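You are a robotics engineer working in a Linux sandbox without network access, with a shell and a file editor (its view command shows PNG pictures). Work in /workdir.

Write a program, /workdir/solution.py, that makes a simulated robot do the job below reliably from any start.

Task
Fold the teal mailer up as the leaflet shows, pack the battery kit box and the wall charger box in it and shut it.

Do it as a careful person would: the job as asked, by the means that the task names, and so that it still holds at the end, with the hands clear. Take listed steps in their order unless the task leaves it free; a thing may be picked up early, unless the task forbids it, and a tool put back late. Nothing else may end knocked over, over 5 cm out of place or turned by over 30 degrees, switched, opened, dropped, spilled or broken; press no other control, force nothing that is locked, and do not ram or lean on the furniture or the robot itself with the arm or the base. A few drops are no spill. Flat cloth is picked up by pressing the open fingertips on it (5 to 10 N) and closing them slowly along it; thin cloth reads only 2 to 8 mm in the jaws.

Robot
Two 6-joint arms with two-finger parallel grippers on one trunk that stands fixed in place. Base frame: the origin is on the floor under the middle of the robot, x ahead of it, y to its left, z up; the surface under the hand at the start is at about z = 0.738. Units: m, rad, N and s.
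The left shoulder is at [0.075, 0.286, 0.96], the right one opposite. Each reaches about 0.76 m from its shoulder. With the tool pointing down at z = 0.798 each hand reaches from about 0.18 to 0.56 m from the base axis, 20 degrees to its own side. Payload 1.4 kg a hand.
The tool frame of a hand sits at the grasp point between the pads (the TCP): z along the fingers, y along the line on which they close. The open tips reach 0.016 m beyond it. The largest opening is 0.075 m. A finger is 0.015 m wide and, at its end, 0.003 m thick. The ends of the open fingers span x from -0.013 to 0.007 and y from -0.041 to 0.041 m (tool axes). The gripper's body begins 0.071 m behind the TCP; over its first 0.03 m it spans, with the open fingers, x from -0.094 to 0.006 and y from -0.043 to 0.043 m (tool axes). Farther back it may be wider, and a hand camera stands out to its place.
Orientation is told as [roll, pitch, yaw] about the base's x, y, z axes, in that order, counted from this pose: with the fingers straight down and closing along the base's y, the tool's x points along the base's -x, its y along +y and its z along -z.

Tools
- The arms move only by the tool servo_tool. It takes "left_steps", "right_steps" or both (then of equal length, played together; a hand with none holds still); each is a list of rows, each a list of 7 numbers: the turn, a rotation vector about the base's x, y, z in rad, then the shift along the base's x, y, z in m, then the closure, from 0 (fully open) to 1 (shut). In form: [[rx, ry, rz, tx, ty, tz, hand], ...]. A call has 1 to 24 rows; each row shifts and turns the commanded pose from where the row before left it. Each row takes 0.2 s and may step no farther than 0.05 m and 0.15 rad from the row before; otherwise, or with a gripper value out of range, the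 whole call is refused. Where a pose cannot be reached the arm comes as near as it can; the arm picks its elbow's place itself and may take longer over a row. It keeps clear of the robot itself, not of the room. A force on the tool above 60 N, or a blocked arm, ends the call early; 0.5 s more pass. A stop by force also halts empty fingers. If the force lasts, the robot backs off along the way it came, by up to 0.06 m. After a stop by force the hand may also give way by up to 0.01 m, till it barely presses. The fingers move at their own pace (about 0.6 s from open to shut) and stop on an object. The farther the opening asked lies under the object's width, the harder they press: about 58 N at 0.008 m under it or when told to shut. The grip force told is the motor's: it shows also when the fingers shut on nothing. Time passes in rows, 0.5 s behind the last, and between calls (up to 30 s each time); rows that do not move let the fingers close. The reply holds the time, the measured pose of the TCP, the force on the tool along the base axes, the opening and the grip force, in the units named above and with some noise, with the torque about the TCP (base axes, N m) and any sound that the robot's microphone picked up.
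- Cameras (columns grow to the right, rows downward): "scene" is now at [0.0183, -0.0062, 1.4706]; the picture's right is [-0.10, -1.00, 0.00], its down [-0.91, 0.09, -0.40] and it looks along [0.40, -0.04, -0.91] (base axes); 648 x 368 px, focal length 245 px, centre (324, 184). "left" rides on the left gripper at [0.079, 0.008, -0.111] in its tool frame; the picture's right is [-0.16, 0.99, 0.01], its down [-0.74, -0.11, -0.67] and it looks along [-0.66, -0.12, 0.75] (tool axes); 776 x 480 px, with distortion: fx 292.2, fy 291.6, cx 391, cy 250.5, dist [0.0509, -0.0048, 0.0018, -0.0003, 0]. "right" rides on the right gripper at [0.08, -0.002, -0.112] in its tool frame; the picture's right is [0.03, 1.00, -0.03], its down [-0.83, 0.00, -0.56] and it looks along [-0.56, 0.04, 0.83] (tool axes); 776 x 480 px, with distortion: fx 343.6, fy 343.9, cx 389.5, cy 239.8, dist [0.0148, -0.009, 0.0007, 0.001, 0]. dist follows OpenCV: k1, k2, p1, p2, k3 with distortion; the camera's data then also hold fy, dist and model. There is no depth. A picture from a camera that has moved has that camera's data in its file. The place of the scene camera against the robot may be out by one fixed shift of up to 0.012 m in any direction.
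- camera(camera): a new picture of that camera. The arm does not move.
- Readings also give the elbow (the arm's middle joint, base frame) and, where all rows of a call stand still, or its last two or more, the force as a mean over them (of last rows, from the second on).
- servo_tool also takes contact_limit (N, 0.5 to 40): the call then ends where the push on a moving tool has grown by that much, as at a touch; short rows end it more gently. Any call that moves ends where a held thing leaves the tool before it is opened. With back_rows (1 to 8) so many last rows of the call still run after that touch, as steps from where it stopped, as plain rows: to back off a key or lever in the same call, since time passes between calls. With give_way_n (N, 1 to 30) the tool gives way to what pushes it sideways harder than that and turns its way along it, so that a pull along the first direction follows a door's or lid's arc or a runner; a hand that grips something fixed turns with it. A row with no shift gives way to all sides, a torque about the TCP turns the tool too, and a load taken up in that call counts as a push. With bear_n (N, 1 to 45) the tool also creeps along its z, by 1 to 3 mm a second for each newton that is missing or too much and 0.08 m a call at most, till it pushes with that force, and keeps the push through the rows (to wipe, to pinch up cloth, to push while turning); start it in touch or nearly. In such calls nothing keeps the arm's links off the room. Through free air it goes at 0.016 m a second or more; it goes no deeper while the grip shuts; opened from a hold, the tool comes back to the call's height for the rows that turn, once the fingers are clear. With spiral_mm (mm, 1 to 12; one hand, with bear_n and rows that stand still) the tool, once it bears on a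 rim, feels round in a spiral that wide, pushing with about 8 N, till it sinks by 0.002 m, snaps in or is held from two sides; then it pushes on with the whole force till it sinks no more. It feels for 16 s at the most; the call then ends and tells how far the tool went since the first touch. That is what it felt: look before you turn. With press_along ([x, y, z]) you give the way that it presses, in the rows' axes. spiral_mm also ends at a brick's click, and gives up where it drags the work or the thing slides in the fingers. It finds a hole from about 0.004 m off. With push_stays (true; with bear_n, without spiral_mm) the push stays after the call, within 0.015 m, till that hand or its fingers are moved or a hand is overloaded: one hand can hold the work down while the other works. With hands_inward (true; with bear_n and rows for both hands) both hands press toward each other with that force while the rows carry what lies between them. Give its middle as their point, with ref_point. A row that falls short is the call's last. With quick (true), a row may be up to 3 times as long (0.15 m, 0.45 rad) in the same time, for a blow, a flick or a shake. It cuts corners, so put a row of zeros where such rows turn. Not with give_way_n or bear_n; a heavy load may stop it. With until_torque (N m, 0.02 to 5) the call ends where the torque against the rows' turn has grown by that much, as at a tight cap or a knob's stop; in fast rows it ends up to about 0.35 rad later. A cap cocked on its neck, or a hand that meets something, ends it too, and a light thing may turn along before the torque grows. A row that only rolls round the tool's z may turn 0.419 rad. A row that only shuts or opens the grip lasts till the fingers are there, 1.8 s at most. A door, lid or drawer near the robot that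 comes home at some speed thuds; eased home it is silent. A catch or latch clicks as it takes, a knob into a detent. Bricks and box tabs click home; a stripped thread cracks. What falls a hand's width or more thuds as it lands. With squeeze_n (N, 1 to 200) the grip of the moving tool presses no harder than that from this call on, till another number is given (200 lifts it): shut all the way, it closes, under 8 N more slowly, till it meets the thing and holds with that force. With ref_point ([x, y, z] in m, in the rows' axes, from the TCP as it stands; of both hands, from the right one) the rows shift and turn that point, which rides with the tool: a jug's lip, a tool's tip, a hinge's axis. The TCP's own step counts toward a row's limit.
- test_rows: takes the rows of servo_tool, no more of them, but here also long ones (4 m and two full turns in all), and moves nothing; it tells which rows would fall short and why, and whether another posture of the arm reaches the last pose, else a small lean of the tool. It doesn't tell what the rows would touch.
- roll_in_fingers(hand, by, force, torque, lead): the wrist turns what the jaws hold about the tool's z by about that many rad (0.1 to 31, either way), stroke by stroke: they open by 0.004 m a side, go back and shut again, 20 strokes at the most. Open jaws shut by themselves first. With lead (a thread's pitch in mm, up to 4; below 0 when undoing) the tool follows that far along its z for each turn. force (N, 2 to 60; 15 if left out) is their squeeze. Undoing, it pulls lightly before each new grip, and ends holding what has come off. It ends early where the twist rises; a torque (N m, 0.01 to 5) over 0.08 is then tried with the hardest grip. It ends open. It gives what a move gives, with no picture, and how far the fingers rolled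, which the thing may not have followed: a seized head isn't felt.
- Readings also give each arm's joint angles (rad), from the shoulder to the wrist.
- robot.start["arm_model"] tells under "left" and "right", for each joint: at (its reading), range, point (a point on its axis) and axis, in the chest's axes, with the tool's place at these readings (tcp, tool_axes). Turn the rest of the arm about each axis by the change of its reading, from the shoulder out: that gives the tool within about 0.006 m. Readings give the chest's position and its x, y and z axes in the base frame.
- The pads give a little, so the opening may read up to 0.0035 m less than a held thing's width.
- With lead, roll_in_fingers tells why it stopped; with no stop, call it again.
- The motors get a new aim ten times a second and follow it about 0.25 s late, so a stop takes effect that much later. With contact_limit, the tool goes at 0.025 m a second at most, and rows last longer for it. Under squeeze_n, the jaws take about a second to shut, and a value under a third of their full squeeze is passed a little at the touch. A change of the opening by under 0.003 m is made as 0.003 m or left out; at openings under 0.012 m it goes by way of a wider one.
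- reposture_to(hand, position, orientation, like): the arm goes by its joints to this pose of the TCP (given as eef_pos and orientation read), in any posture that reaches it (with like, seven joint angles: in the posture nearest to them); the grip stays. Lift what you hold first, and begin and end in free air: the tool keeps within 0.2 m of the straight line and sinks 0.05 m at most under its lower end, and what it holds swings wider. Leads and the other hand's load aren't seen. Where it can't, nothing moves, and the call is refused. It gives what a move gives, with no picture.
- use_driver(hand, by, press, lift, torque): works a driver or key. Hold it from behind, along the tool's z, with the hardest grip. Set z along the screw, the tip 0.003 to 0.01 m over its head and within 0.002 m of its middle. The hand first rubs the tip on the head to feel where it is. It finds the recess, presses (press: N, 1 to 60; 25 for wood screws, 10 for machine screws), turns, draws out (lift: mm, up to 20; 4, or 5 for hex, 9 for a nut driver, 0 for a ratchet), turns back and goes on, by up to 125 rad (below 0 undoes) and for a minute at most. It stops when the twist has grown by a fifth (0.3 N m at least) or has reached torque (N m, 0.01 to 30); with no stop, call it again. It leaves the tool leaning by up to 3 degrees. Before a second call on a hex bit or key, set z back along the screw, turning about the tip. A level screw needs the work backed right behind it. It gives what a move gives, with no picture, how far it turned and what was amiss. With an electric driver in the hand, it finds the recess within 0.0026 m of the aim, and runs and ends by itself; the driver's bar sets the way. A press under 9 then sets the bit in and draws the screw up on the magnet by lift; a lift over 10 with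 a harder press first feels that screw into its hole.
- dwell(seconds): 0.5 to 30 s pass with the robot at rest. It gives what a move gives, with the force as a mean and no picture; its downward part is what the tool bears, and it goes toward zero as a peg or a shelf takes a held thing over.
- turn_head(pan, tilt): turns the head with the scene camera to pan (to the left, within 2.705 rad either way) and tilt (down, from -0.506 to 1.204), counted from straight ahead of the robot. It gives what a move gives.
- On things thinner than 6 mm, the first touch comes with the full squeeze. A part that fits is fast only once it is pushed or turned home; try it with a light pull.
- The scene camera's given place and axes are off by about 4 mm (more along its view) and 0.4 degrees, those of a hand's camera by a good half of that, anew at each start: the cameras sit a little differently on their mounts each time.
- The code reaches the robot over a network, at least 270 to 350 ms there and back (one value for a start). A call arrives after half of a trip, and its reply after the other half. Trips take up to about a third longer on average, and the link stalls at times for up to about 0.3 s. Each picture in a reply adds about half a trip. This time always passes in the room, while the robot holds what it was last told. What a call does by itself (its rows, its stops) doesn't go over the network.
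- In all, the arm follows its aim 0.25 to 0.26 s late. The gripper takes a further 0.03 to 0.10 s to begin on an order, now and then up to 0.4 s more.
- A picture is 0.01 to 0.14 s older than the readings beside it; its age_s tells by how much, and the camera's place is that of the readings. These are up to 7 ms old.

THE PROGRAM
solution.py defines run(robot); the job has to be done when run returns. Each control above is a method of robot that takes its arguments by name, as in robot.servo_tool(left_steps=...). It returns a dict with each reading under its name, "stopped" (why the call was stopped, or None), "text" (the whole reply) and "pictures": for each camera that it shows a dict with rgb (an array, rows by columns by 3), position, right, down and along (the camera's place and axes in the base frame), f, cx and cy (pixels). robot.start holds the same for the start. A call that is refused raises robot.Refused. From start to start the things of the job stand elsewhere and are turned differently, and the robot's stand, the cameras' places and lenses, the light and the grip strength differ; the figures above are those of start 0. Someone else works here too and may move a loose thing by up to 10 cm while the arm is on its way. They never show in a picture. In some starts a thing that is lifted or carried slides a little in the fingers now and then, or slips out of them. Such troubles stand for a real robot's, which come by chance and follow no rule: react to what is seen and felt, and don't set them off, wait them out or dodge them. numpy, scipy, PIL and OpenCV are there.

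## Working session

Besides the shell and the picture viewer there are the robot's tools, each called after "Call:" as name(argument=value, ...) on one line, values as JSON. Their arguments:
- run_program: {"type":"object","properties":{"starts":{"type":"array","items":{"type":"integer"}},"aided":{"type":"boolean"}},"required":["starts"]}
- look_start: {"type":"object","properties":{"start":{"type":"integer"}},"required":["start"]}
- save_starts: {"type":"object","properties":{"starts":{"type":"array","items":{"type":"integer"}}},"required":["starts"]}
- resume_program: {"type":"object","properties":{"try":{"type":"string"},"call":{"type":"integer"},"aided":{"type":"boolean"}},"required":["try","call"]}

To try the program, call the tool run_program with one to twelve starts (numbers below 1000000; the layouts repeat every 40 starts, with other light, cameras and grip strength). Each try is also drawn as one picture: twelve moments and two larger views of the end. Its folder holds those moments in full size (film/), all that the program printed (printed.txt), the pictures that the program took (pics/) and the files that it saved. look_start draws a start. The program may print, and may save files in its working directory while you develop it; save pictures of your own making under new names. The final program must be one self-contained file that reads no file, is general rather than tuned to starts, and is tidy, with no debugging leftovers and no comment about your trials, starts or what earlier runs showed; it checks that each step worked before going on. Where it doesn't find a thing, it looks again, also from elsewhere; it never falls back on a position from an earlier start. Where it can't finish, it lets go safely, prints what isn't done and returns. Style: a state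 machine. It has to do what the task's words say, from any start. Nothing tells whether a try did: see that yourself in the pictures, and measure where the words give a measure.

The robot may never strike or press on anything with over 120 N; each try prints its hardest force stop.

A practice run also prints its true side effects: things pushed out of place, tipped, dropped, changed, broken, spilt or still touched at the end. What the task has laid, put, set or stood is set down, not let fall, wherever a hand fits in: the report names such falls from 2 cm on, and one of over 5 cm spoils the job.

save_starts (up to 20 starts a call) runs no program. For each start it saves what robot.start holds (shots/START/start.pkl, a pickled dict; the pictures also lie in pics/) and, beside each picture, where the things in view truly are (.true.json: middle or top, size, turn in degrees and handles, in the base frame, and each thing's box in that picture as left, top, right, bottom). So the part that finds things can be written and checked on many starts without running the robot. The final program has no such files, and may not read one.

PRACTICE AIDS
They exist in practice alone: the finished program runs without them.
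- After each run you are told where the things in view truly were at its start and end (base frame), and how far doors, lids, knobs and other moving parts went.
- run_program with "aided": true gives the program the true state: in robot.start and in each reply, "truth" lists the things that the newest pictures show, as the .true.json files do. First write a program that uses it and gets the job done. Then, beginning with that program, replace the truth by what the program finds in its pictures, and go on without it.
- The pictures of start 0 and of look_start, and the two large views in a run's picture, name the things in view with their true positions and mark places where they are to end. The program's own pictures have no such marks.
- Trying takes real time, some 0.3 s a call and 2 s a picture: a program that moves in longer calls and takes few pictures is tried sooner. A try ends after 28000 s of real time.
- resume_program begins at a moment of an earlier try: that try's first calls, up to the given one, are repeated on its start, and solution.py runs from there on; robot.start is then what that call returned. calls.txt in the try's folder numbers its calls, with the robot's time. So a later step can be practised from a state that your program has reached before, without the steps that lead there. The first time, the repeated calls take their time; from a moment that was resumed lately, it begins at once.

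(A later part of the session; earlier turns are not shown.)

Call:
run_program(starts=[184,185,186,187,188,189,190,191,192,193,194,195])

```text
start 184: the program ran to its end; ended at 1553 s after 718 calls; force stops 0; side effects: none; picture: runs/204_start184/film.png
truly, at the start (base frame, m): teal mailer middle [0.422, 0.194, 0.741], turned -98.0 degrees; battery kit box middle [0.295, -0.148, 0.749], turned -106.0 degrees; teal mailer inside top [0.426, 0.194, 0.743], turned -98.0 degrees; wall charger box middle [0.574, -0.078, 0.753], turned 5.0 degrees; lens ring middle [0.402, -0.457, 0.756], turned -103.0 degrees; lens ring middle [0.413, -0.414, 0.756], turned -103.0 degrees; loudspeaker middle [0.454, -0.473, 0.758], turned -103.0 degrees; sim reader middle [0.466, -0.424, 0.758], turned -103.0 degrees; camera module middle [0.425, -0.359, 0.758], turned -103.0 degrees; vibration motor middle [0.477, -0.373, 0.758], turned -103.0 degrees; parts carrier middle [0.482, -0.407, 0.748], turned -103.0 degrees; charging coil middle [0.522, -0.503, 0.756], turned -103.0 degrees; camera module middle [0.435, -0.316, 0.758], turned -103.0 degrees; phone battery pack middle [0.538, -0.435, 0.758], turned -103.0 degrees; earpiece middle [0.488, -0.328, 0.758], turned -103.0 degrees; charging port board middle [0.55, -0.38, 0.758], turned -103.0 degrees
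truly, at the end (base frame, m): lens ring middle [0.402, -0.457, 0.756], turned -103.0 degrees; lens ring middle [0.413, -0.414, 0.756], turned -103.0 degrees; loudspeaker middle [0.454, -0.473, 0.758], turned -103.0 degrees; camera module middle [0.425, -0.359, 0.758], turned -103.0 degrees; sim reader middle [0.466, -0.424, 0.758], turned -103.0 degrees; yellow cloth middle [0.436, 0.675, 0.758], its own corners [[0.519, 0.687, 0.746], [0.468, 0.625, 0.742], [0.35, 0.654, 0.741], [0.397, 0.788, 0.742]], 29% lying open; vibration motor middle [0.477, -0.373, 0.758], turned -103.0 degrees; camera module middle [0.435, -0.316, 0.758], turned -103.0 degrees; parts carrier middle [0.482, -0.407, 0.748], turned -103.0 degrees; charging coil middle [0.522, -0.503, 0.756], turned -103.0 degrees; phone battery pack middle [0.538, -0.435, 0.758], turned -103.0 degrees; earpiece middle [0.488, -0.328, 0.758], turned -103.0 degrees; charging port board middle [0.55, -0.38, 0.758], turned -103.0 degrees; logic board middle [0.561, -0.335, 0.757], turned -103.0 degrees; phone frame middle [0.383, -0.84, 0.753], turned -96.0 degrees
truly, parts that move: teal mailer left front ear turns from 90 (shut) to 0 (open) degrees: -0 at the start, -13.8 to 157.5 on the way, 89.6 at the end; teal mailer left inner wall turns from 90 (shut) to 0 (open) degrees: 0 at the start, 0 to 124 on the way, 93.5 at the end; teal mailer left wall top turns from 90 (shut) to 0 (open) degrees: 0 at the start, -0.4 to 92.6 on the way, 86.8 at the end; teal mailer left outer wall turns from 90 (shut) to 0 (open) degrees: 0 at the start, -4.4 to 93.2 on the way, 89.7 at the end; teal mailer front wall turns from 90 (shut) to 0 (open) degrees: 0 at the start, 0 to 143.6 on the way, 89.3 at the end; teal mailer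 back wall turns from 90 (shut) to 0 (open) degrees: -0 at the start, -0 to 104.9 on the way, 91 at the end; teal mailer right front ear turns from 90 (shut) to 0 (open) degrees: -0 at the start, -13.8 to 158.2 on the way, 89.6 at the end; teal mailer right outer wall turns from 90 (shut) to 0 (open) degrees: 0 at the start, -0.7 to 90.4 on the way, 89.6 at the end
In state sides: there is no room for a motion

start 185: the program ran to its end; ended at 1600 s after 712 calls; force stops 0; side effects: none; picture: runs/204_start185/film.png
truly, at the start (base frame, m): teal mailer middle [0.388, 0.061, 0.741], turned -97.0 degrees; battery kit box middle [0.363, -0.287, 0.749], turned -110.0 degrees; teal mailer inside top [0.392, 0.06, 0.743], turned -97.0 degrees; wall charger box middle [0.474, -0.202, 0.752], turned 157.0 degrees; teal mailer right inner wall middle [0.363, -0.156, 0.741], turned to 0.0 degrees (shut 90.0, open 0.0); teal mailer right wall top middle [0.367, -0.119, 0.741], turned to 0.0 degrees (shut 90.0, open 0.0); teal mailer right front ear middle [0.273, -0.062, 0.741], turned to -0.0 degrees (shut 90.0, open 0.0); teal mailer right outer wall middle [0.371, -0.081, 0.741], turned to 0.0 degrees (shut 90.0, open 0.0); teal mailer left inner wall middle [0.413, 0.278, 0.741], turned to 0.0 degrees (shut 90.0, open 0.0); yellow cloth middle [0.5, 0.51, 0.758], its own corners [[0.584, 0.517, 0.746], [0.528, 0.459, 0.742], [0.413, 0.496, 0.741], [0.47, 0.626, 0.743]], 29% lying open; teal mailer right back ear middle [0.471, -0.085, 0.741], turned to 0.0 degrees (shut 90.0, open 0.0); teal mailer left front ear middle [0.304, 0.207, 0.741], turned to -0.0 degrees (shut 90.0, open 0.0); teal mailer left wall top middle [0.409, 0.241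, 0.741], turned to 0.0 degrees (shut 90.0, open 0.0); teal mailer left outer wall middle [0.404, 0.203, 0.741], turned to 0.0 degrees (shut 90.0, open 0.0); teal mailer front wall middle [0.288, 0.073, 0.741], turned to 0.0 degrees (shut 90.0, open 0.0); camera module middle [0.466, -0.443, 0.758], turned -116.0 degrees
truly, at the end (base frame, m): lens ring middle [0.4, -0.581, 0.756], turned -116.0 degrees; lens ring middle [0.42, -0.539, 0.756], turned -116.0 degrees; camera module middle [0.446, -0.486, 0.758], turned -116.0 degrees; camera module middle [0.466, -0.443, 0.758], turned -116.0 degrees; sim reader middle [0.467, -0.559, 0.758], turned -116.0 degrees; loudspeaker middle [0.444, -0.607, 0.757], turned -116.0 degrees; vibration motor middle [0.491, -0.51, 0.757], turned -116.0 degrees; yellow cloth middle [0.5, 0.51, 0.758], its own corners [[0.584, 0.517, 0.746], [0.529, 0.458, 0.742], [0.413, 0.496, 0.741], [0.466, 0.627, 0.743]], 29% lying open; parts carrier middle [0.487, -0.545, 0.748], turned -116.0 degrees; earpiece middle [0.512, -0.465, 0.758], turned -116.0 degrees; phone battery pack middle [0.531, -0.584, 0.758], turned -116.0 degrees; charging coil middle [0.5, -0.65, 0.755], turned -116.0 degrees; charging port board middle [0.557, -0.53, 0.757], turned -116.0 degrees; logic board middle [0.578, -0.486, 0.757], turned -116.0 degrees; teal mailer left wall top middle [0.423, 0.182, 0.811], turned to 90.2 degrees (shut 90.0, open 0.0); teal mailer left outer wall middle [0.423, 0.185, 0.776], turned to 89.6 degrees (shut 90.0, open 0.0)
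truly, parts that move: teal mailer right inner wall turns from 90 (shut) to 0 (open) degrees: 0 at the start, 0 to 132.5 on the way, 96.2 at the end; teal mailer right wall top turns from 90 (shut) to 0 (open) degrees: 0 at the start, -0.4 to 84.8 on the way, 84.1 at the end; teal mailer right front ear turns from 90 (shut) to 0 (open) degrees: -0 at the start, -29.5 to 157.2 on the way, 89.6 at the end; teal mailer right outer wall turns from 90 (shut) to 0 (open) degrees: 0 at the start, -0.5 to 90.4 on the way, 89.7 at the end; teal mailer left inner wall turns from 90 (shut) to 0 (open) degrees: 0 at the start, 0 to 125 on the way, 89.2 at the end; teal mailer right back ear turns from 90 (shut) to 0 (open) degrees: 0 at the start, -28.2 to 152.8 on the way, 89.6 at the end; teal mailer left front ear turns from 90 (shut) to 0 (open) degrees: -0 at the start, -29.5 to 157.6 on the way, 89.6 at the end; teal mailer left wall top turns from 90 (shut) to 0 (open) degrees: 0 at the start, -0.5 to 93.2 on the way, 90.2 at the end

start 186: the program ran to its end; ended at 1361 s after 619 calls; force stops 0; side effects: none; picture: runs/204_start186/film.png
truly, at the start (base frame, m): teal mailer middle [0.434, 0.151, 0.733], turned -73.0 degrees; battery kit box middle [0.323, -0.101, 0.74], turned 169.0 degrees; teal mailer inside top [0.438, 0.153, 0.734], turned -73.0 degrees; wall charger box middle [0.494, -0.211, 0.744], turned 53.0 degrees; teal mailer front wall middle [0.338, 0.121, 0.733], turned to 0.0 degrees (shut 90.0, open 0.0); teal mailer left front ear middle [0.299, 0.25, 0.733], turned to -0.0 degrees (shut 90.0, open 0.0); teal mailer right front ear middle [0.38, -0.007, 0.733], turned to -0.0 degrees (shut 90.0, open 0.0); teal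 mailer left outer wall middle [0.391, 0.288, 0.733], turned to 0.0 degrees (shut 90.0, open 0.0); teal mailer left wall top middle [0.38, 0.324, 0.733], turned to 0.0 degrees (shut 90.0, open 0.0); teal mailer left inner wall middle [0.369, 0.359, 0.733], turned to 0.0 degrees (shut 90.0, open 0.0); teal mailer right wall top middle [0.489, -0.021, 0.733], turned to 0.0 degrees (shut 90.0, open 0.0); teal mailer right inner wall middle [0.5, -0.057, 0.733], turned to 0.0 degrees (shut 90.0, open 0.0); teal mailer back wall middle [0.531, 0.182, 0.733], turned to -0.0 degrees (shut 90.0, open 0.0); teal mailer right outer wall middle [0.477, 0.015, 0.733], turned to 0.0 degrees (shut 90.0, open 0.0); teal mailer left back ear middle [0.489, 0.31, 0.733], turned to 0.0 degrees (shut 90.0, open 0.0); teal mailer right back ear middle [0.57, 0.053, 0.733], turned to 0.0 degrees (shut 90.0, open 0.0)
truly, at the end (base frame, m): lens ring middle [0.44, -0.508, 0.746], turned -93.0 degrees; lens ring middle [0.442, -0.464, 0.746], turned -93.0 degrees; camera module middle [0.445, -0.408, 0.748], turned -93.0 degrees; yellow cloth middle [0.486, 0.586, 0.749], its own corners [[0.57, 0.596, 0.737], [0.517, 0.536, 0.734], [0.4, 0.568, 0.732], [0.452, 0.7, 0.734]], 29% lying open; loudspeaker middle [0.496, -0.515, 0.747], turned -93.0 degrees; camera module middle [0.448, -0.363, 0.748], turned -93.0 degrees; sim reader middle [0.499, -0.465, 0.748], turned -93.0 degrees; vibration motor middle [0.501, -0.413, 0.748], turned -93.0 degrees; parts carrier middle [0.513, -0.445, 0.739], turned -93.0 degrees; earpiece middle [0.504, -0.366, 0.748], turned -93.0 degrees; charging coil middle [0.571, -0.532, 0.745], turned -93.0 degrees; phone battery pack middle [0.575, -0.463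, 0.748], turned -93.0 degrees; teal mailer left wall top middle [0.397, 0.164, 0.802], turned to 91.3 degrees (shut 90.0, open 0.0); charging port board middle [0.578, -0.406, 0.747], turned -93.0 degrees; teal mailer left outer wall middle [0.397, 0.167, 0.767], turned to 89.6 degrees (shut 90.0, open 0.0); teal mailer left inner wall middle [0.397, 0.161, 0.767], turned to 89.1 degrees (shut 90.0, open 0.0)
truly, parts that move: teal mailer front wall turns from 90 (shut) to 0 (open) degrees: 0 at the start, 0 to 146.3 on the way, 89.3 at the end; teal mailer left front ear turns from 90 (shut) to 0 (open) degrees: -0 at the start, -20.8 to 157.9 on the way, 89.6 at the end; teal mailer right front ear turns from 90 (shut) to 0 (open) degrees: -0 at the start, -20.8 to 158 on the way, 89.6 at the end; teal mailer left outer wall turns from 90 (shut) to 0 (open) degrees: 0 at the start, -2.1 to 92.5 on the way, 89.6 at the end; teal mailer left wall top turns from 90 (shut) to 0 (open) degrees: 0 at the start, -0.4 to 93.7 on the way, 91.3 at the end; teal mailer left inner wall turns from 90 (shut) to 0 (open) degrees: 0 at the start, 0 to 123.2 on the way, 89.1 at the end; teal mailer right wall top turns from 90 (shut) to 0 (open) degrees: 0 at the start, -0.4 to 98.7 on the way, 93.2 at the end; teal mailer right inner wall turns from 90 (shut) to 0 (open) degrees: 0 at the start, 0 to 109.4 on the way, 86.2 at the end

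start 187: the program ran to its end; ended at 1980 s after 928 calls; force stops 1, the hardest at 60 N; side effects: none; picture: runs/204_start187/film.png
truly, at the start (base frame, m): teal mailer middle [0.336, 0.15, 0.733], turned -87.0 degrees; battery kit box middle [0.521, -0.104, 0.741], turned 102.0 degrees; teal mailer inside top [0.34, 0.15, 0.735], turned -87.0 degrees; wall charger box middle [0.351, -0.163, 0.744], turned 53.0 degrees; lens ring middle [0.389, -0.451, 0.748], turned -117.0 degrees; teal mailer front wall middle [0.236, 0.146, 0.733], turned to 0.0 degrees (shut 90.0, open 0.0); lens ring middle [0.41, -0.41, 0.748], turned -117.0 degrees; loudspeaker middle [0.432, -0.477, 0.749], turned -117.0 degrees; teal mailer back wall middle [0.438, 0.155, 0.733], turned to -0.0 degrees (shut 90.0, open 0.0); camera module middle [0.436, -0.359, 0.75], turned -117.0 degrees; sim reader middle [0.456, -0.432, 0.749], turned -117.0 degrees; teal mailer right outer wall middle [0.343, 0.007, 0.733], turned to 0.0 degrees (shut 90.0, open 0.0); teal mailer right front ear middle [0.243, 0.011, 0.733], turned to -0.0 degrees (shut 90.0, open 0.0); teal mailer left outer wall middle [0.33, 0.293, 0.733], turned to 0.0 degrees (shut 90.0, open 0.0); teal mailer left front ear middle [0.231, 0.28, 0.733], turned to -0.0 degrees (shut 90.0, open 0.0); vibration motor middle [0.48, -0.384, 0.749], turned -117.0 degrees
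truly, at the end (base frame, m): lens ring middle [0.389, -0.451, 0.748], turned -117.0 degrees; yellow cloth middle [0.343, 0.637, 0.75], its own corners [[0.426, 0.653, 0.738], [0.377, 0.589, 0.734], [0.258, 0.612, 0.732], [0.299, 0.748, 0.734]], 29% lying open; loudspeaker middle [0.432, -0.477, 0.749], turned -117.0 degrees; lens ring middle [0.41, -0.41, 0.748], turned -117.0 degrees; sim reader middle [0.456, -0.432, 0.749], turned -117.0 degrees; camera module middle [0.436, -0.359, 0.75], turned -117.0 degrees; charging coil middle [0.486, -0.521, 0.747], turned -117.0 degrees; parts carrier middle [0.476, -0.418, 0.74], turned -117.0 degrees; vibration motor middle [0.48, -0.384, 0.749], turned -117.0 degrees; phone battery pack middle [0.519, -0.458, 0.75], turned -117.0 degrees; camera module middle [0.457, -0.319, 0.75], turned -117.0 degrees; earpiece middle [0.502, -0.342, 0.749], turned -117.0 degrees; charging port board middle [0.545, -0.406, 0.749], turned -117.0 degrees; logic board middle [0.567, -0.365, 0.749], turned -117.0 degrees; teal mailer right wall top middle [0.389, -0.117, 0.802], turned to 88.1 degrees (shut 90.0, open 0.0); teal mailer right outer wall middle [0.389, -0.12, 0.768], turned to 89.6 degrees (shut 90.0, open 0.0)
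truly, parts that move: teal mailer front wall turns from 90 (shut) to 0 (open) degrees: 0 at the start, 0 to 145.8 on the way, 89.3 at the end; teal mailer back wall turns from 90 (shut) to 0 (open) degrees: -0 at the start, -0 to 103.5 on the way, 91.1 at the end; teal mailer right outer wall turns from 90 (shut) to 0 (open) degrees: 0 at the start, -1.7 to 90.4 on the way, 89.6 at the end; teal mailer right front ear turns from 90 (shut) to 0 (open) degrees: -0 at the start, -20 to 158.4 on the way, 89.6 at the end; teal mailer left outer wall turns from 90 (shut) to 0 (open) degrees: 0 at the start, -5.3 to 93.4 on the way, 89.6 at the end; teal mailer left front ear turns from 90 (shut) to 0 (open) degrees: -0 at the start, -20 to 157.2 on the way, 89.6 at the end; teal mailer left inner wall turns from 90 (shut) to 0 (open) degrees: 0 at the start, 0 to 123.5 on the way, 96.4 at the end; teal mailer left wall top turns from 90 (shut) to 0 (open) degrees: 0 at the start, -0.4 to 92.4 on the way, 83 at the end
In state sides: the finger has slipped off the card
In state sides: stopped in row 5 (left hand): the force on the tool passed its limit at 60 N (the readings are from after the stop); the commanded pose is now the measured one
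In state sides: the finger has slipped off the card
In state sides: there is no room for a motion
In state sides: there is no room for a motion
In state sides: there is no room for a motion

start 188: the program ran to its end; ended at 1563 s after 685 calls; force stops 0; side effects: none; picture: runs/204_start188/film.png
truly, at the start (base frame, m): teal mailer middle [0.489, 0.113, 0.745], turned -153.0 degrees; battery kit box middle [0.333, -0.204, 0.753], turned -94.0 degrees; teal mailer inside top [0.49, 0.109, 0.746], turned -153.0 degrees; wall charger box middle [0.483, -0.238, 0.757], turned -58.0 degrees; lens ring middle [0.389, -0.516, 0.759], turned -148.0 degrees; teal mailer right front ear middle [0.323, 0.141, 0.745], turned to -0.0 degrees (shut 90.0, open 0.0); lens ring middle [0.428, -0.491, 0.759], turned -148.0 degrees; loudspeaker middle [0.414, -0.561, 0.76], turned -148.0 degrees; teal mailer right outer wall middle [0.361, 0.048, 0.745], turned to 0.0 degrees (shut 90.0, open 0.0); teal mailer right wall top middle [0.327, 0.031, 0.745], turned to 0.0 degrees (shut 90.0, open 0.0); teal mailer right inner wall middle [0.294, 0.014, 0.745], turned to 0.0 degrees (shut 90.0, open 0.0); sim reader middle [0.457, -0.533, 0.76], turned -148.0 degrees; teal mailer front wall middle [0.443, 0.203, 0.745], turned to 0.0 degrees (shut 90.0, open 0.0); camera module middle [0.477, -0.46, 0.761], turned -148.0 degrees; charging coil middle [0.438, -0.627, 0.758], turned -148.0 degrees; parts carrier middle [0.482, -0.532, 0.751], turned -148.0 degrees
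truly, at the end (base frame, m): lens ring middle [0.389, -0.516, 0.759], turned -148.0 degrees; loudspeaker middle [0.414, -0.561, 0.76], turned -148.0 degrees; lens ring middle [0.428, -0.491, 0.759], turned -148.0 degrees; sim reader middle [0.457, -0.533, 0.76], turned -148.0 degrees; camera module middle [0.477, -0.46, 0.761], turned -148.0 degrees; charging coil middle [0.438, -0.627, 0.758], turned -148.0 degrees; parts carrier middle [0.482, -0.532, 0.751], turned -148.0 degrees; vibration motor middle [0.503, -0.505, 0.76], turned -148.0 degrees; phone battery pack middle [0.499, -0.589, 0.761], turned -148.0 degrees; camera module middle [0.516, -0.436, 0.761], turned -148.0 degrees; earpiece middle [0.543, -0.479, 0.76], turned -148.0 degrees; yellow cloth middle [0.543, 0.537, 0.761], its own corners [[0.627, 0.538, 0.749], [0.569, 0.483, 0.746], [0.455, 0.528, 0.744], [0.518, 0.654, 0.745]], 29% lying open; charging port board middle [0.549, -0.557, 0.76], turned -148.0 degrees; logic board middle [0.588, -0.532, 0.76], turned -148.0 degrees; teal mailer left wall top middle [0.419, 0.168, 0.814], turned to 90.8 degrees (shut 90.0, open 0.0); teal mailer left outer wall middle [0.419, 0.171, 0.779], turned to 89.6 degrees (shut 90.0, open 0.0)
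truly, parts that move: teal mailer right front ear turns from 90 (shut) to 0 (open) degrees: -0 at the start, -27.8 to 158.4 on the way, 89.6 at the end; teal mailer right outer wall turns from 90 (shut) to 0 (open) degrees: 0 at the start, -0.8 to 90.4 on the way, 89.6 at the end; teal mailer right wall top turns from 90 (shut) to 0 (open) degrees: 0 at the start, -0.5 to 98.1 on the way, 92.9 at the end; teal mailer right inner wall turns from 90 (shut) to 0 (open) degrees: 0 at the start, -0.1 to 109 on the way, 86.5 at the end; teal mailer front wall turns from 90 (shut) to 0 (open) degrees: 0 at the start, 0 to 148.6 on the way, 89.3 at the end; teal mailer left front ear turns from 90 (shut) to 0 (open) degrees: -0 at the start, -27.8 to 157.2 on the way, 89.6 at the end; teal mailer back wall turns from 90 (shut) to 0 (open) degrees: -0 at the start, -0 to 148.6 on the way, 91.1 at the end; teal mailer right back ear turns from 90 (shut) to 0 (open) degrees: 0 at the start, -28.5 to 153 on the way, 89.6 at the end
In state clear: the battery kit box has been moved

start 189: the program ran to its end; ended at 1453 s after 630 calls; force stops 0; side effects: none; picture: runs/204_start189/film.png
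truly, at the start (base frame, m): teal mailer middle [0.385, 0.162, 0.74], turned -101.0 degrees; battery kit box middle [0.331, -0.156, 0.747], turned 60.0 degrees; teal mailer inside top [0.389, 0.161, 0.742], turned -101.0 degrees; wall charger box middle [0.487, -0.181, 0.753], turned 85.0 degrees; teal mailer front wall middle [0.286, 0.181, 0.74], turned to 0.0 degrees (shut 90.0, open 0.0); lens ring middle [0.312, -0.468, 0.755], turned -100.0 degrees; camera module middle [0.323, -0.404, 0.757], turned -100.0 degrees; lens ring middle [0.303, -0.518, 0.755], turned -100.0 degrees; teal mailer back wall middle [0.484, 0.143, 0.74], turned to -0.0 degrees (shut 90.0, open 0.0); sim reader middle [0.367, -0.475, 0.757], turned -100.0 degrees; vibration motor middle [0.378, -0.416, 0.756], turned -100.0 degrees; camera module middle [0.332, -0.354, 0.757], turned -100.0 degrees; teal mailer left outer wall middle [0.412, 0.303, 0.74], turned to 0.0 degrees (shut 90.0, open 0.0); teal mailer right outer wall middle [0.358, 0.022, 0.74], turned to 0.0 degrees (shut 90.0, open 0.0); teal mailer left front ear middle [0.312, 0.314, 0.74], turned to -0.0 degrees (shut 90.0, open 0.0); loudspeaker middle [0.357, -0.532, 0.757], turned -100.0 degrees
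truly, at the end (base frame, m): lens ring middle [0.303, -0.518, 0.755], turned -100.0 degrees; lens ring middle [0.312, -0.468, 0.755], turned -100.0 degrees; loudspeaker middle [0.357, -0.532, 0.757], turned -100.0 degrees; sim reader middle [0.367, -0.475, 0.757], turned -100.0 degrees; camera module middle [0.323, -0.404, 0.757], turned -100.0 degrees; vibration motor middle [0.378, -0.416, 0.756], turned -100.0 degrees; parts carrier middle [0.384, -0.454, 0.747], turned -100.0 degrees; camera module middle [0.332, -0.354, 0.757], turned -100.0 degrees; charging coil middle [0.428, -0.561, 0.754], turned -100.0 degrees; phone battery pack middle [0.442, -0.482, 0.757], turned -100.0 degrees; earpiece middle [0.387, -0.363, 0.757], turned -100.0 degrees; yellow cloth middle [0.448, 0.605, 0.757], its own corners [[0.533, 0.611, 0.744], [0.477, 0.553, 0.741], [0.361, 0.592, 0.74], [0.416, 0.722, 0.742]], 29% lying open; charging port board middle [0.454, -0.418, 0.756], turned -100.0 degrees; logic board middle [0.463, -0.366, 0.756], turned -100.0 degrees; teal mailer left wall top middle [0.405, 0.194, 0.809], turned to 91.5 degrees (shut 90.0, open 0.0); teal mailer left outer wall middle [0.405, 0.198, 0.775], turned to 89.6 degrees (shut 90.0, open 0.0)
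truly, parts that move: teal mailer front wall turns from 90 (shut) to 0 (open) degrees: 0 at the start, 0 to 150.6 on the way, 89.4 at the end; teal mailer back wall turns from 90 (shut) to 0 (open) degrees: -0 at the start, -0 to 148 on the way, 90.9 at the end; teal mailer left outer wall turns from 90 (shut) to 0 (open) degrees: 0 at the start, -0.5 to 93.1 on the way, 89.6 at the end; teal mailer right outer wall turns from 90 (shut) to 0 (open) degrees: 0 at the start, -0.7 to 90.4 on the way, 89.6 at the end; teal mailer left front ear turns from 90 (shut) to 0 (open) degrees: -0 at the start, -35.9 to 157 on the way, 89.6 at the end; teal mailer left wall top turns from 90 (shut) to 0 (open) degrees: 0 at the start, -0.4 to 93.8 on the way, 91.5 at the end; teal mailer left back ear turns from 90 (shut) to 0 (open) degrees: 0 at the start, -27.8 to 153.1 on the way, 89.6 at the end; teal mailer left inner wall turns from 90 (shut) to 0 (open) degrees: 0 at the start, 0 to 123.2 on the way, 88.9 at the end

start 190: the program ran to its end; ended at 1360 s after 611 calls; force stops 0; side effects: none; picture: runs/204_start190/film.png
truly, at the start (base frame, m): teal mailer middle [0.459, 0.14, 0.734], turned -60.0 degrees; battery kit box middle [0.452, -0.095, 0.742], turned -143.0 degrees; teal mailer inside top [0.462, 0.142, 0.736], turned -60.0 degrees; wall charger box middle [0.627, -0.126, 0.745], turned 99.0 degrees; teal mailer left outer wall middle [0.388, 0.264, 0.734], turned to 0.0 degrees (shut 90.0, open 0.0); teal mailer left front ear middle [0.305, 0.208, 0.734], turned to -0.0 degrees (shut 90.0, open 0.0); teal mailer left wall top middle [0.369, 0.297, 0.734], turned to 0.0 degrees (shut 90.0, open 0.0); teal mailer front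 wall middle [0.371, 0.09, 0.734], turned to 0.0 degrees (shut 90.0, open 0.0); teal mailer left inner wall middle [0.351, 0.33, 0.734], turned to 0.0 degrees (shut 90.0, open 0.0); teal mailer left back ear middle [0.478, 0.307, 0.734], turned to 0.0 degrees (shut 90.0, open 0.0); teal mailer back wall middle [0.547, 0.19, 0.734], turned to -0.0 degrees (shut 90.0, open 0.0); teal mailer right front ear middle [0.439, -0.026, 0.734], turned to -0.0 degrees (shut 90.0, open 0.0); teal mailer right outer wall middle [0.53, 0.016, 0.734], turned to 0.0 degrees (shut 90.0, open 0.0); teal mailer left lid wing middle [0.573, 0.347, 0.734], turned to 0.0 degrees (shut 90.0, open 0.0); teal mailer lid middle [0.633, 0.24, 0.734], turned to -0.0 degrees (shut 90.0, open 0.0); teal mailer right back ear middle [0.612, 0.072, 0.734], turned to 0.0 degrees (shut 90.0, open 0.0)
truly, at the end (base frame, m): yellow cloth middle [0.338, 0.645, 0.751], its own corners [[0.415, 0.679, 0.739], [0.382, 0.606, 0.735], [0.261, 0.602, 0.734], [0.27, 0.743, 0.736]], 29% lying open; teal mailer left wall top middle [0.412, 0.159, 0.803], turned to 91.8 degrees (shut 90.0, open 0.0); teal mailer left outer wall middle [0.412, 0.163, 0.769], turned to 89.6 degrees (shut 90.0, open 0.0); teal mailer left lid wing middle [0.412, 0.152, 0.775], turned to 88.1 degrees (shut 90.0, open 0.0); camera module middle [0.599, -0.343, 0.75], turned -45.0 degrees; camera module middle [0.632, -0.376, 0.75], turned -45.0 degrees
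truly, parts that move: teal mailer left outer wall turns from 90 (shut) to 0 (open) degrees: 0 at the start, -1.6 to 92.5 on the way, 89.6 at the end; teal mailer left front ear turns from 90 (shut) to 0 (open) degrees: -0 at the start, -21.5 to 158.2 on the way, 89.6 at the end; teal mailer left wall top turns from 90 (shut) to 0 (open) degrees: 0 at the start, -0.4 to 94 on the way, 91.8 at the end; teal mailer front wall turns from 90 (shut) to 0 (open) degrees: 0 at the start, 0 to 146.4 on the way, 89.3 at the end; teal mailer left inner wall turns from 90 (shut) to 0 (open) degrees: 0 at the start, 0 to 123.4 on the way, 88.5 at the end; teal mailer left back ear turns from 90 (shut) to 0 (open) degrees: 0 at the start, -19.3 to 149.2 on the way, 89.6 at the end; teal mailer back wall turns from 90 (shut) to 0 (open) degrees: -0 at the start, -0 to 145.9 on the way, 91 at the end; teal mailer right front ear turns from 90 (shut) to 0 (open) degrees: -0 at the start, -21.5 to 157.9 on the way, 89.6 at the end

start 191: the program ran to its end; ended at 1487 s after 660 calls; force stops 0; side effects: none; picture: runs/204_start191/film.png
truly, at the start (base frame, m): teal mailer middle [0.388, 0.172, 0.737], turned -97.0 degrees; battery kit box middle [0.519, -0.106, 0.744], turned 180.0 degrees; teal mailer inside top [0.392, 0.171, 0.738], turned -97.0 degrees; wall charger box middle [0.299, -0.139, 0.748], turned 29.0 degrees; teal mailer front wall middle [0.288, 0.185, 0.737], turned to 0.0 degrees (shut 90.0, open 0.0); teal mailer left front ear middle [0.307, 0.319, 0.737], turned to -0.0 degrees (shut 90.0, open 0.0); teal mailer left outer wall middle [0.407, 0.314, 0.737], turned to 0.0 degrees (shut 90.0, open 0.0); teal mailer back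 wall middle [0.489, 0.159, 0.737], turned to -0.0 degrees (shut 90.0, open 0.0); teal mailer left wall top middle [0.412, 0.351, 0.737], turned to 0.0 degrees (shut 90.0, open 0.0); teal mailer right front ear middle [0.272, 0.051, 0.737], turned to -0.0 degrees (shut 90.0, open 0.0); teal mailer right outer wall middle [0.37, 0.03, 0.737], turned to 0.0 degrees (shut 90.0, open 0.0); lens ring middle [0.429, -0.453, 0.75], turned -97.0 degrees; teal mailer left back ear middle [0.505, 0.293, 0.737], turned to 0.0 degrees (shut 90.0, open 0.0); lens ring middle [0.423, -0.502, 0.75], turned -97.0 degrees; camera module middle [0.437, -0.393, 0.752], turned -97.0 degrees; teal mailer left inner wall middle [0.417, 0.388, 0.737], turned to 0.0 degrees (shut 90.0, open 0.0)
truly, at the end (base frame, m): lens ring middle [0.423, -0.502, 0.75], turned -97.0 degrees; lens ring middle [0.429, -0.453, 0.75], turned -97.0 degrees; yellow cloth middle [0.395, 0.631, 0.753], its own corners [[0.478, 0.645, 0.741], [0.428, 0.582, 0.738], [0.31, 0.608, 0.736], [0.354, 0.743, 0.738]], 29% lying open; camera module middle [0.437, -0.393, 0.752], turned -97.0 degrees; loudspeaker middle [0.479, -0.513, 0.752], turned -97.0 degrees; sim reader middle [0.485, -0.458, 0.752], turned -97.0 degrees; camera module middle [0.443, -0.344, 0.752], turned -97.0 degrees; vibration motor middle [0.492, -0.401, 0.752], turned -97.0 degrees; parts carrier middle [0.501, -0.437, 0.743], turned -97.0 degrees; earpiece middle [0.498, -0.351, 0.752], turned -97.0 degrees; charging coil middle [0.551, -0.537, 0.749], turned -97.0 degrees; phone battery pack middle [0.561, -0.461, 0.752], turned -97.0 degrees; teal mailer left wall top middle [0.421, 0.194, 0.806], turned to 91.4 degrees (shut 90.0,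 open 0.0); charging port board middle [0.568, -0.399, 0.751], turned -97.0 degrees; teal mailer left outer wall middle [0.421, 0.198, 0.771], turned to 89.6 degrees (shut 90.0, open 0.0); teal mailer left inner wall middle [0.421, 0.191, 0.771], turned to 89.0 degrees (shut 90.0, open 0.0)
truly, parts that move: teal mailer front wall turns from 90 (shut) to 0 (open) degrees: 0 at the start, -0.3 to 149.6 on the way, 89.3 at the end; teal mailer left front ear turns from 90 (shut) to 0 (open) degrees: -0 at the start, -32.5 to 157.5 on the way, 89.6 at the end; teal mailer left outer wall turns from 90 (shut) to 0 (open) degrees: 0 at the start, -7.4 to 91 on the way, 89.6 at the end; teal mailer back wall turns from 90 (shut) to 0 (open) degrees: -0 at the start, -0 to 148.1 on the way, 91.1 at the end; teal mailer left wall top turns from 90 (shut) to 0 (open) degrees: 0 at the start, -0.5 to 93.6 on the way, 91.4 at the end; teal mailer right front ear turns from 90 (shut) to 0 (open) degrees: -0 at the start, -31.1 to 157.6 on the way, 89.6 at the end; teal mailer right outer wall turns from 90 (shut) to 0 (open) degrees: 0 at the start, -1.3 to 90.4 on the way, 89.6 at the end; teal mailer left back ear turns from 90 (shut) to 0 (open) degrees: 0 at the start, -27.5 to 155.3 on the way, 89.6 at the end

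start 192: the program ran to its end; ended at 1394 s after 609 calls; force stops 0; side effects: none; picture: runs/204_start192/film.png
truly, at the start (base frame, m): teal mailer middle [0.435, 0.161, 0.741], turned -100.0 degrees; battery kit box middle [0.587, -0.114, 0.748], turned -18.0 degrees; teal mailer inside top [0.439, 0.161, 0.742], turned -100.0 degrees; wall charger box middle [0.451, -0.16, 0.752], turned 73.0 degrees; teal mailer front wall middle [0.336, 0.179, 0.741], turned to 0.0 degrees (shut 90.0, open 0.0); teal mailer right front ear middle [0.314, 0.045, 0.741], turned to -0.0 degrees (shut 90.0, open 0.0); lens ring middle [0.375, -0.461, 0.755], turned -102.0 degrees; lens ring middle [0.385, -0.415, 0.755], turned -102.0 degrees; teal mailer right outer wall middle [0.411, 0.021, 0.741], turned to 0.0 degrees (shut 90.0, open 0.0); camera module middle [0.397, -0.358, 0.757], turned -102.0 degrees; loudspeaker middle [0.423, -0.475, 0.756], turned -102.0 degrees; sim reader middle [0.434, -0.424, 0.756], turned -102.0 degrees; teal mailer right wall top middle [0.404, -0.017, 0.741], turned to 0.0 degrees (shut 90.0, open 0.0); teal mailer left front ear middle [0.36, 0.311, 0.741], turned to -0.0 degrees (shut 90.0, open 0.0); vibration motor middle [0.445, -0.371, 0.756], turned -102.0 degrees; parts carrier middle [0.45, -0.405, 0.747], turned -102.0 degrees
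truly, at the end (base frame, m): lens ring middle [0.375, -0.461, 0.755], turned -102.0 degrees; lens ring middle [0.385, -0.415, 0.755], turned -102.0 degrees; loudspeaker middle [0.423, -0.475, 0.756], turned -102.0 degrees; sim reader middle [0.434, -0.424, 0.756], turned -102.0 degrees; camera module middle [0.397, -0.358, 0.757], turned -102.0 degrees; vibration motor middle [0.445, -0.371, 0.756], turned -102.0 degrees; parts carrier middle [0.45, -0.405, 0.747], turned -102.0 degrees; charging coil middle [0.485, -0.504, 0.754], turned -102.0 degrees; camera module middle [0.407, -0.313, 0.757], turned -102.0 degrees; phone battery pack middle [0.5, -0.432, 0.757], turned -102.0 degrees; earpiece middle [0.456, -0.323, 0.757], turned -102.0 degrees; charging port board middle [0.513, -0.374, 0.756], turned -102.0 degrees; yellow cloth middle [0.533, 0.613, 0.758], its own corners [[0.617, 0.617, 0.746], [0.56, 0.561, 0.742], [0.445, 0.602, 0.74], [0.507, 0.73, 0.742]], 29% lying open; teal mailer left wall top middle [0.4, 0.178, 0.81], turned to 89.8 degrees (shut 90.0, open 0.0); logic board middle [0.523, -0.328, 0.756], turned -102.0 degrees; teal mailer left outer wall middle [0.4, 0.182, 0.776], turned to 89.6 degrees (shut 90.0, open 0.0)
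truly, parts that move: teal mailer front wall turns from 90 (shut) to 0 (open) degrees: 0 at the start, 0 to 145.5 on the way, 89.3 at the end; teal mailer right front ear turns from 90 (shut) to 0 (open) degrees: -0 at the start, -18.4 to 157.7 on the way, 89.6 at the end; teal mailer right outer wall turns from 90 (shut) to 0 (open) degrees: 0 at the start, -2.5 to 90.4 on the way, 89.6 at the end; teal mailer right wall top turns from 90 (shut) to 0 (open) degrees: 0 at the start, -0.3 to 98.5 on the way, 92.7 at the end; teal mailer left front ear turns from 90 (shut) to 0 (open) degrees: -0 at the start, -18.4 to 157.8 on the way, 89.6 at the end; teal mailer left inner wall turns from 90 (shut) to 0 (open) degrees: 0 at the start, 0 to 122.3 on the way, 90.6 at the end; teal mailer left outer wall turns from 90 (shut) to 0 (open) degrees: 0 at the start, -3.6 to 92.4 on the way, 89.6 at the end; teal mailer left wall top turns from 90 (shut) to 0 (open) degrees: 0 at the start, -0.4 to 94.2 on the way, 89.8 at the end

start 193: the program ran to its end; ended at 1664 s after 775 calls; force stops 0; side effects: none; picture: runs/204_start193/film.png
truly, at the start (base frame, m): teal mailer middle [0.425, 0.071, 0.733], turned -129.0 degrees; battery kit box middle [0.371, -0.209, 0.739], turned -2.0 degrees; teal mailer inside top [0.428, 0.068, 0.734], turned -129.0 degrees; wall charger box middle [0.508, -0.258, 0.745], turned -103.0 degrees; lens ring middle [0.403, -0.533, 0.747], turned -95.0 degrees; lens ring middle [0.408, -0.482, 0.747], turned -95.0 degrees; loudspeaker middle [0.452, -0.541, 0.749], turned -95.0 degrees; sim reader middle [0.457, -0.484, 0.749], turned -95.0 degrees; camera module middle [0.413, -0.418, 0.749], turned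 -95.0 degrees; parts carrier middle [0.471, -0.462, 0.739], turned -95.0 degrees; charging coil middle [0.517, -0.563, 0.746], turned -95.0 degrees; camera module middle [0.418, -0.367, 0.749], turned -95.0 degrees; phone battery pack middle [0.524, -0.484, 0.749], turned -95.0 degrees; earpiece middle [0.467, -0.371, 0.749], turned -95.0 degrees; charging port board middle [0.53, -0.419, 0.748], turned -95.0 degrees; logic board middle [0.535, -0.367, 0.748], turned -95.0 degrees
truly, at the end (base frame, m): lens ring middle [0.403, -0.533, 0.747], turned -95.0 degrees; lens ring middle [0.408, -0.482, 0.747], turned -95.0 degrees; camera module middle [0.413, -0.418, 0.749], turned -95.0 degrees; loudspeaker middle [0.452, -0.541, 0.749], turned -95.0 degrees; sim reader middle [0.457, -0.484, 0.749], turned -95.0 degrees; camera module middle [0.418, -0.367, 0.749], turned -95.0 degrees; vibration motor middle [0.463, -0.424, 0.749], turned -95.0 degrees; parts carrier middle [0.471, -0.462, 0.739], turned -95.0 degrees; earpiece middle [0.467, -0.371, 0.749], turned -95.0 degrees; yellow cloth middle [0.513, 0.589, 0.749], its own corners [[0.597, 0.594, 0.737], [0.541, 0.536, 0.733], [0.426, 0.577, 0.732], [0.486, 0.704, 0.732]], 29% lying open; phone battery pack middle [0.524, -0.484, 0.749], turned -95.0 degrees; charging coil middle [0.517, -0.563, 0.746], turned -95.0 degrees; charging port board middle [0.53, -0.419, 0.748], turned -95.0 degrees; teal mailer left wall top middle [0.419, 0.19, 0.801], turned to 92.6 degrees (shut 90.0, open 0.0); logic board middle [0.535, -0.367, 0.748], turned -95.0 degrees; teal mailer left outer wall middle [0.419, 0.193, 0.767], turned to 89.6 degrees (shut 90.0, open 0.0)
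truly, parts that move: teal mailer front wall turns from 90 (shut) to 0 (open) degrees: 0 at the start, 0 to 147.3 on the way, 89.3 at the end; teal mailer left front ear turns from 90 (shut) to 0 (open) degrees: -0 at the start, -25.5 to 157.5 on the way, 89.6 at the end; teal mailer left outer wall turns from 90 (shut) to 0 (open) degrees: 0 at the start, -2.6 to 93.8 on the way, 89.6 at the end; teal mailer right front ear turns from 90 (shut) to 0 (open) degrees: -0 at the start, -25.5 to 157.6 on the way, 89.6 at the end; teal mailer left wall top turns from 90 (shut) to 0 (open) degrees: 0 at the start, -0.5 to 94.6 on the way, 92.6 at the end; teal mailer back wall turns from 90 (shut) to 0 (open) degrees: -0 at the start, -0 to 147.5 on the way, 90.9 at the end; teal mailer right outer wall turns from 90 (shut) to 0 (open) degrees: 0 at the start, -1 to 90.4 on the way, 89.6 at the end; teal mailer left back ear turns from 90 (shut) to 0 (open) degrees: 0 at the start, -25.8 to 149.4 on the way, 89.6 at the end

start 194: the program ran to its end; ended at 1796 s after 829 calls; force stops 0; side effects: none; picture: runs/204_start194/film.png
truly, at the start (base frame, m): teal mailer middle [0.373, 0.251, 0.736], turned -83.0 degrees; battery kit box middle [0.383, -0.093, 0.743], turned -13.0 degrees; teal mailer inside top [0.377, 0.252, 0.737], turned -83.0 degrees; wall charger box middle [0.579, -0.03, 0.746], turned 41.0 degrees; teal mailer front wall middle [0.273, 0.24, 0.736], turned to 0.0 degrees (shut 90.0, open 0.0); teal mailer left outer wall middle [0.356, 0.393, 0.736], turned to 0.0 degrees (shut 90.0, open 0.0); teal mailer left front ear middle [0.258, 0.374, 0.736], turned to -0.0 degrees (shut 90.0, open 0.0); lens ring middle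 [0.479, -0.393, 0.75], turned -85.0 degrees; teal mailer left wall top middle [0.352, 0.431, 0.736], turned to 0.0 degrees (shut 90.0, open 0.0); lens ring middle [0.475, -0.344, 0.75], turned -85.0 degrees; teal mailer back wall middle [0.473, 0.263, 0.736], turned to -0.0 degrees (shut 90.0, open 0.0); teal mailer left back ear middle [0.456, 0.397, 0.736], turned to 0.0 degrees (shut 90.0, open 0.0); camera module middle [0.47, -0.284, 0.752], turned -85.0 degrees; teal mailer left inner wall middle [0.348, 0.468, 0.736], turned to 0.0 degrees (shut 90.0, open 0.0); teal mailer right front ear middle [0.289, 0.106, 0.736], turned to -0.0 degrees (shut 90.0, open 0.0); teal mailer right outer wall middle [0.389, 0.109, 0.736], turned to 0.0 degrees (shut 90.0, open 0.0)
truly, at the end (base frame, m): yellow cloth middle [0.302, 0.699, 0.753], its own corners [[0.382, 0.727, 0.741], [0.343, 0.657, 0.737], [0.222, 0.663, 0.735], [0.243, 0.803, 0.737]], 29% lying open; lens ring middle [0.479, -0.393, 0.75], turned -85.0 degrees; lens ring middle [0.475, -0.344, 0.75], turned -85.0 degrees; loudspeaker middle [0.533, -0.392, 0.752], turned -85.0 degrees; camera module middle [0.47, -0.284, 0.752], turned -85.0 degrees; teal mailer left wall top middle [0.461, 0.198, 0.805], turned to 86.9 degrees (shut 90.0, open 0.0); sim reader middle [0.528, -0.338, 0.752], turned -85.0 degrees; teal mailer left outer wall middle [0.461, 0.202, 0.771], turned to 89.6 degrees (shut 90.0, open 0.0); teal mailer left inner wall middle [0.461, 0.195, 0.771], turned to 92.9 degrees (shut 90.0, open 0.0); teal mailer left lid wing middle [0.461, 0.191, 0.776], turned to 88.7 degrees (shut 90.0, open 0.0); camera module middle [0.466, -0.235, 0.752], turned -85.0 degrees; vibration motor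 middle [0.523, -0.281, 0.752], turned -85.0 degrees; parts carrier middle [0.539, -0.315, 0.743], turned -85.0 degrees; charging coil middle [0.606, -0.401, 0.75], turned -85.0 degrees; phone frame middle [0.517, -0.79, 0.747], turned -55.0 degrees; earpiece middle [0.519, -0.231, 0.752], turned -85.0 degrees
truly, parts that move: teal mailer front wall turns from 90 (shut) to 0 (open) degrees: 0 at the start, 0 to 146.9 on the way, 89.3 at the end; teal mailer left outer wall turns from 90 (shut) to 0 (open) degrees: 0 at the start, -5.2 to 93 on the way, 89.6 at the end; teal mailer left front ear turns from 90 (shut) to 0 (open) degrees: -0 at the start, -24.4 to 157.4 on the way, 89.6 at the end; teal mailer left wall top turns from 90 (shut) to 0 (open) degrees: 0 at the start, -0.5 to 91 on the way, 86.9 at the end; teal mailer back wall turns from 90 (shut) to 0 (open) degrees: -0 at the start, -0 to 148.1 on the way, 91 at the end; teal mailer left back ear turns from 90 (shut) to 0 (open) degrees: 0 at the start, -27.8 to 156.5 on the way, 89.6 at the end; teal mailer left inner wall turns from 90 (shut) to 0 (open) degrees: 0 at the start, -0.3 to 123.9 on the way, 92.9 at the end; teal mailer right front ear turns from 90 (shut) to 0 (open) degrees: -0 at the start, -24.4 to 158 on the way, 89.6 at the end
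In state sides: the side wall has slipped from the fingers
In state sides: the finger has slipped off the card
In state pack: the mailer has been moved

start 195: the program ran to its end; ended at 1496 s after 704 calls; force stops 0; side effects: none; picture: runs/204_start195/film.png
truly, at the start (base frame, m): teal mailer middle [0.415, 0.032, 0.749], turned -93.0 degrees; battery kit box middle [0.621, -0.221, 0.756], turned -160.0 degrees; teal mailer inside top [0.419, 0.032, 0.75], turned -93.0 degrees; wall charger box middle [0.401, -0.259, 0.761], turned 163.0 degrees; teal mailer front wall middle [0.315, 0.038, 0.749], turned to 0.0 degrees (shut 90.0, open 0.0); teal mailer left front ear middle [0.324, 0.173, 0.749], turned to -0.0 degrees (shut 90.0, open 0.0); teal mailer left outer wall middle [0.424, 0.175, 0.749], turned to 0.0 degrees (shut 90.0, open 0.0); teal mailer right inner wall middle [0.403, -0.186, 0.749], turned to 0.0 degrees (shut 90.0, open 0.0); teal mailer right wall top middle [0.405, -0.148, 0.749], turned to 0.0 degrees (shut 90.0, open 0.0); teal mailer left wall top middle [0.426, 0.213, 0.749], turned to 0.0 degrees (shut 90.0, open 0.0); teal mailer right front ear middle [0.308, -0.097, 0.749], turned to -0.0 degrees (shut 90.0, open 0.0); teal mailer right outer wall middle [0.407, -0.111, 0.749], turned to 0.0 degrees (shut 90.0, open 0.0); teal mailer left inner wall middle [0.428, 0.25, 0.749], turned to 0.0 degrees (shut 90.0, open 0.0); teal mailer back wall middle [0.516, 0.026, 0.749], turned to -0.0 degrees (shut 90.0, open 0.0); teal mailer left back ear middle [0.523, 0.161, 0.749], turned to 0.0 degrees (shut 90.0, open 0.0); teal mailer right back ear middle [0.507, -0.108, 0.749], turned to 0.0 degrees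 (shut 90.0, open 0.0)
truly, at the end (base frame, m): lens ring middle [0.442, -0.538, 0.763], turned -106.0 degrees; lens ring middle [0.455, -0.491, 0.763], turned -106.0 degrees; yellow cloth middle [0.463, 0.563, 0.766], its own corners [[0.547, 0.576, 0.753], [0.496, 0.514, 0.75], [0.377, 0.542, 0.748], [0.424, 0.676, 0.75]], 29% lying open; camera module middle [0.472, -0.432, 0.765], turned -106.0 degrees; loudspeaker middle [0.493, -0.557, 0.764], turned -106.0 degrees; sim reader middle [0.509, -0.504, 0.765], turned -106.0 degrees; camera module middle [0.485, -0.385, 0.765], turned -106.0 degrees; vibration motor middle [0.524, -0.449, 0.765], turned -106.0 degrees; parts carrier middle [0.527, -0.486, 0.755], turned -106.0 degrees; earpiece middle [0.538, -0.4, 0.765], turned -106.0 degrees; charging coil middle [0.56, -0.592, 0.762], turned -106.0 degrees; phone battery pack middle [0.581, -0.519, 0.765], turned -106.0 degrees; teal mailer left wall top middle [0.44, 0.192, 0.818], turned to 91.9 degrees (shut 90.0, open 0.0); charging port board middle [0.599, -0.459, 0.764], turned -106.0 degrees; teal mailer left outer wall middle [0.44, 0.196, 0.783], turned to 89.6 degrees (shut 90.0, open 0.0); teal mailer left inner wall middle [0.44, 0.188, 0.783], turned to 87.5 degrees (shut 90.0, open 0.0)
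truly, parts that move: teal mailer front wall turns from 90 (shut) to 0 (open) degrees: 0 at the start, 0 to 148.9 on the way, 89.2 at the end; teal mailer left front ear turns from 90 (shut) to 0 (open) degrees: -0 at the start, -28.9 to 157.7 on the way, 89.6 at the end; teal mailer left outer wall turns from 90 (shut) to 0 (open) degrees: 0 at the start, -1 to 91.5 on the way, 89.6 at the end; teal mailer right inner wall turns from 90 (shut) to 0 (open) degrees: 0 at the start, 0 to 135.4 on the way, 86.7 at the end; teal mailer right wall top turns from 90 (shut) to 0 (open) degrees: 0 at the start, -0.4 to 94.9 on the way, 93.6 at the end; teal mailer left wall top turns from 90 (shut) to 0 (open) degrees: 0 at the start, -0.4 to 94.3 on the way, 91.9 at the end; teal mailer right front ear turns from 90 (shut) to 0 (open) degrees: -0 at the start, -28.9 to 157.9 on the way, 89.6 at the end; teal mailer right outer wall turns from 90 (shut) to 0 (open) degrees: 0 at the start, -1.4 to 90.4 on the way, 89.6 at the end
In state place: the fingers have caught something
```

```bash
cd /workdir && cmp solution.py final_v2.py && cat tmp/ends.py && (echo "RUN=204"; cat tmp/ends.py) | python3 - ; grep -l "Not done" runs/204_*/printed.txt; ls runs/204_start184/pics/*.png | tail -32 | xargs -n1 basename | tr '\n' ' '
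```

```text
import sys,glob
from PIL import Image, ImageDraw
ds=sorted(glob.glob('runs/%s_*'%RUN))
o=Image.new('RGB',(4*380,((len(ds)+3)//4)*190))
for i,d in enumerate(ds):
    key=lambda f:int(f.split('/')[-1].split('_')[0])
    for k,h in enumerate(('left','right')):
        f=sorted(glob.glob(d+'/pics/*_%s.png'%h),key=key)[-1]
        im=Image.open(f).crop((188,40,588,440)).resize((190,190)); ImageDraw.Draw(im).text((2,2),d[-3:]+' '+f.split('/')[-1][:-4],fill='red')
        o.paste(im,((i%4)*380+k*190,(i//4)*190))
o.save('tmp/a.png')
564_scene.png 572_left.png 573_right.png 574_scene.png 579_right.png 611_scene.png 619_scene.png 620_right.png 624_right.png 653_scene.png 662_scene.png 663_right.png 666_scene.png 678_left.png 679_right.png 680_scene.png 683_scene.png 694_left.png 695_right.png 696_scene.png 699_scene.png 711_left.png 712_right.png 713_scene.png 718_scene.png 729_left.png 730_right.png 731_scene.png 733_scene.png 755_left.png 756_right.png 757_scene.png 
```

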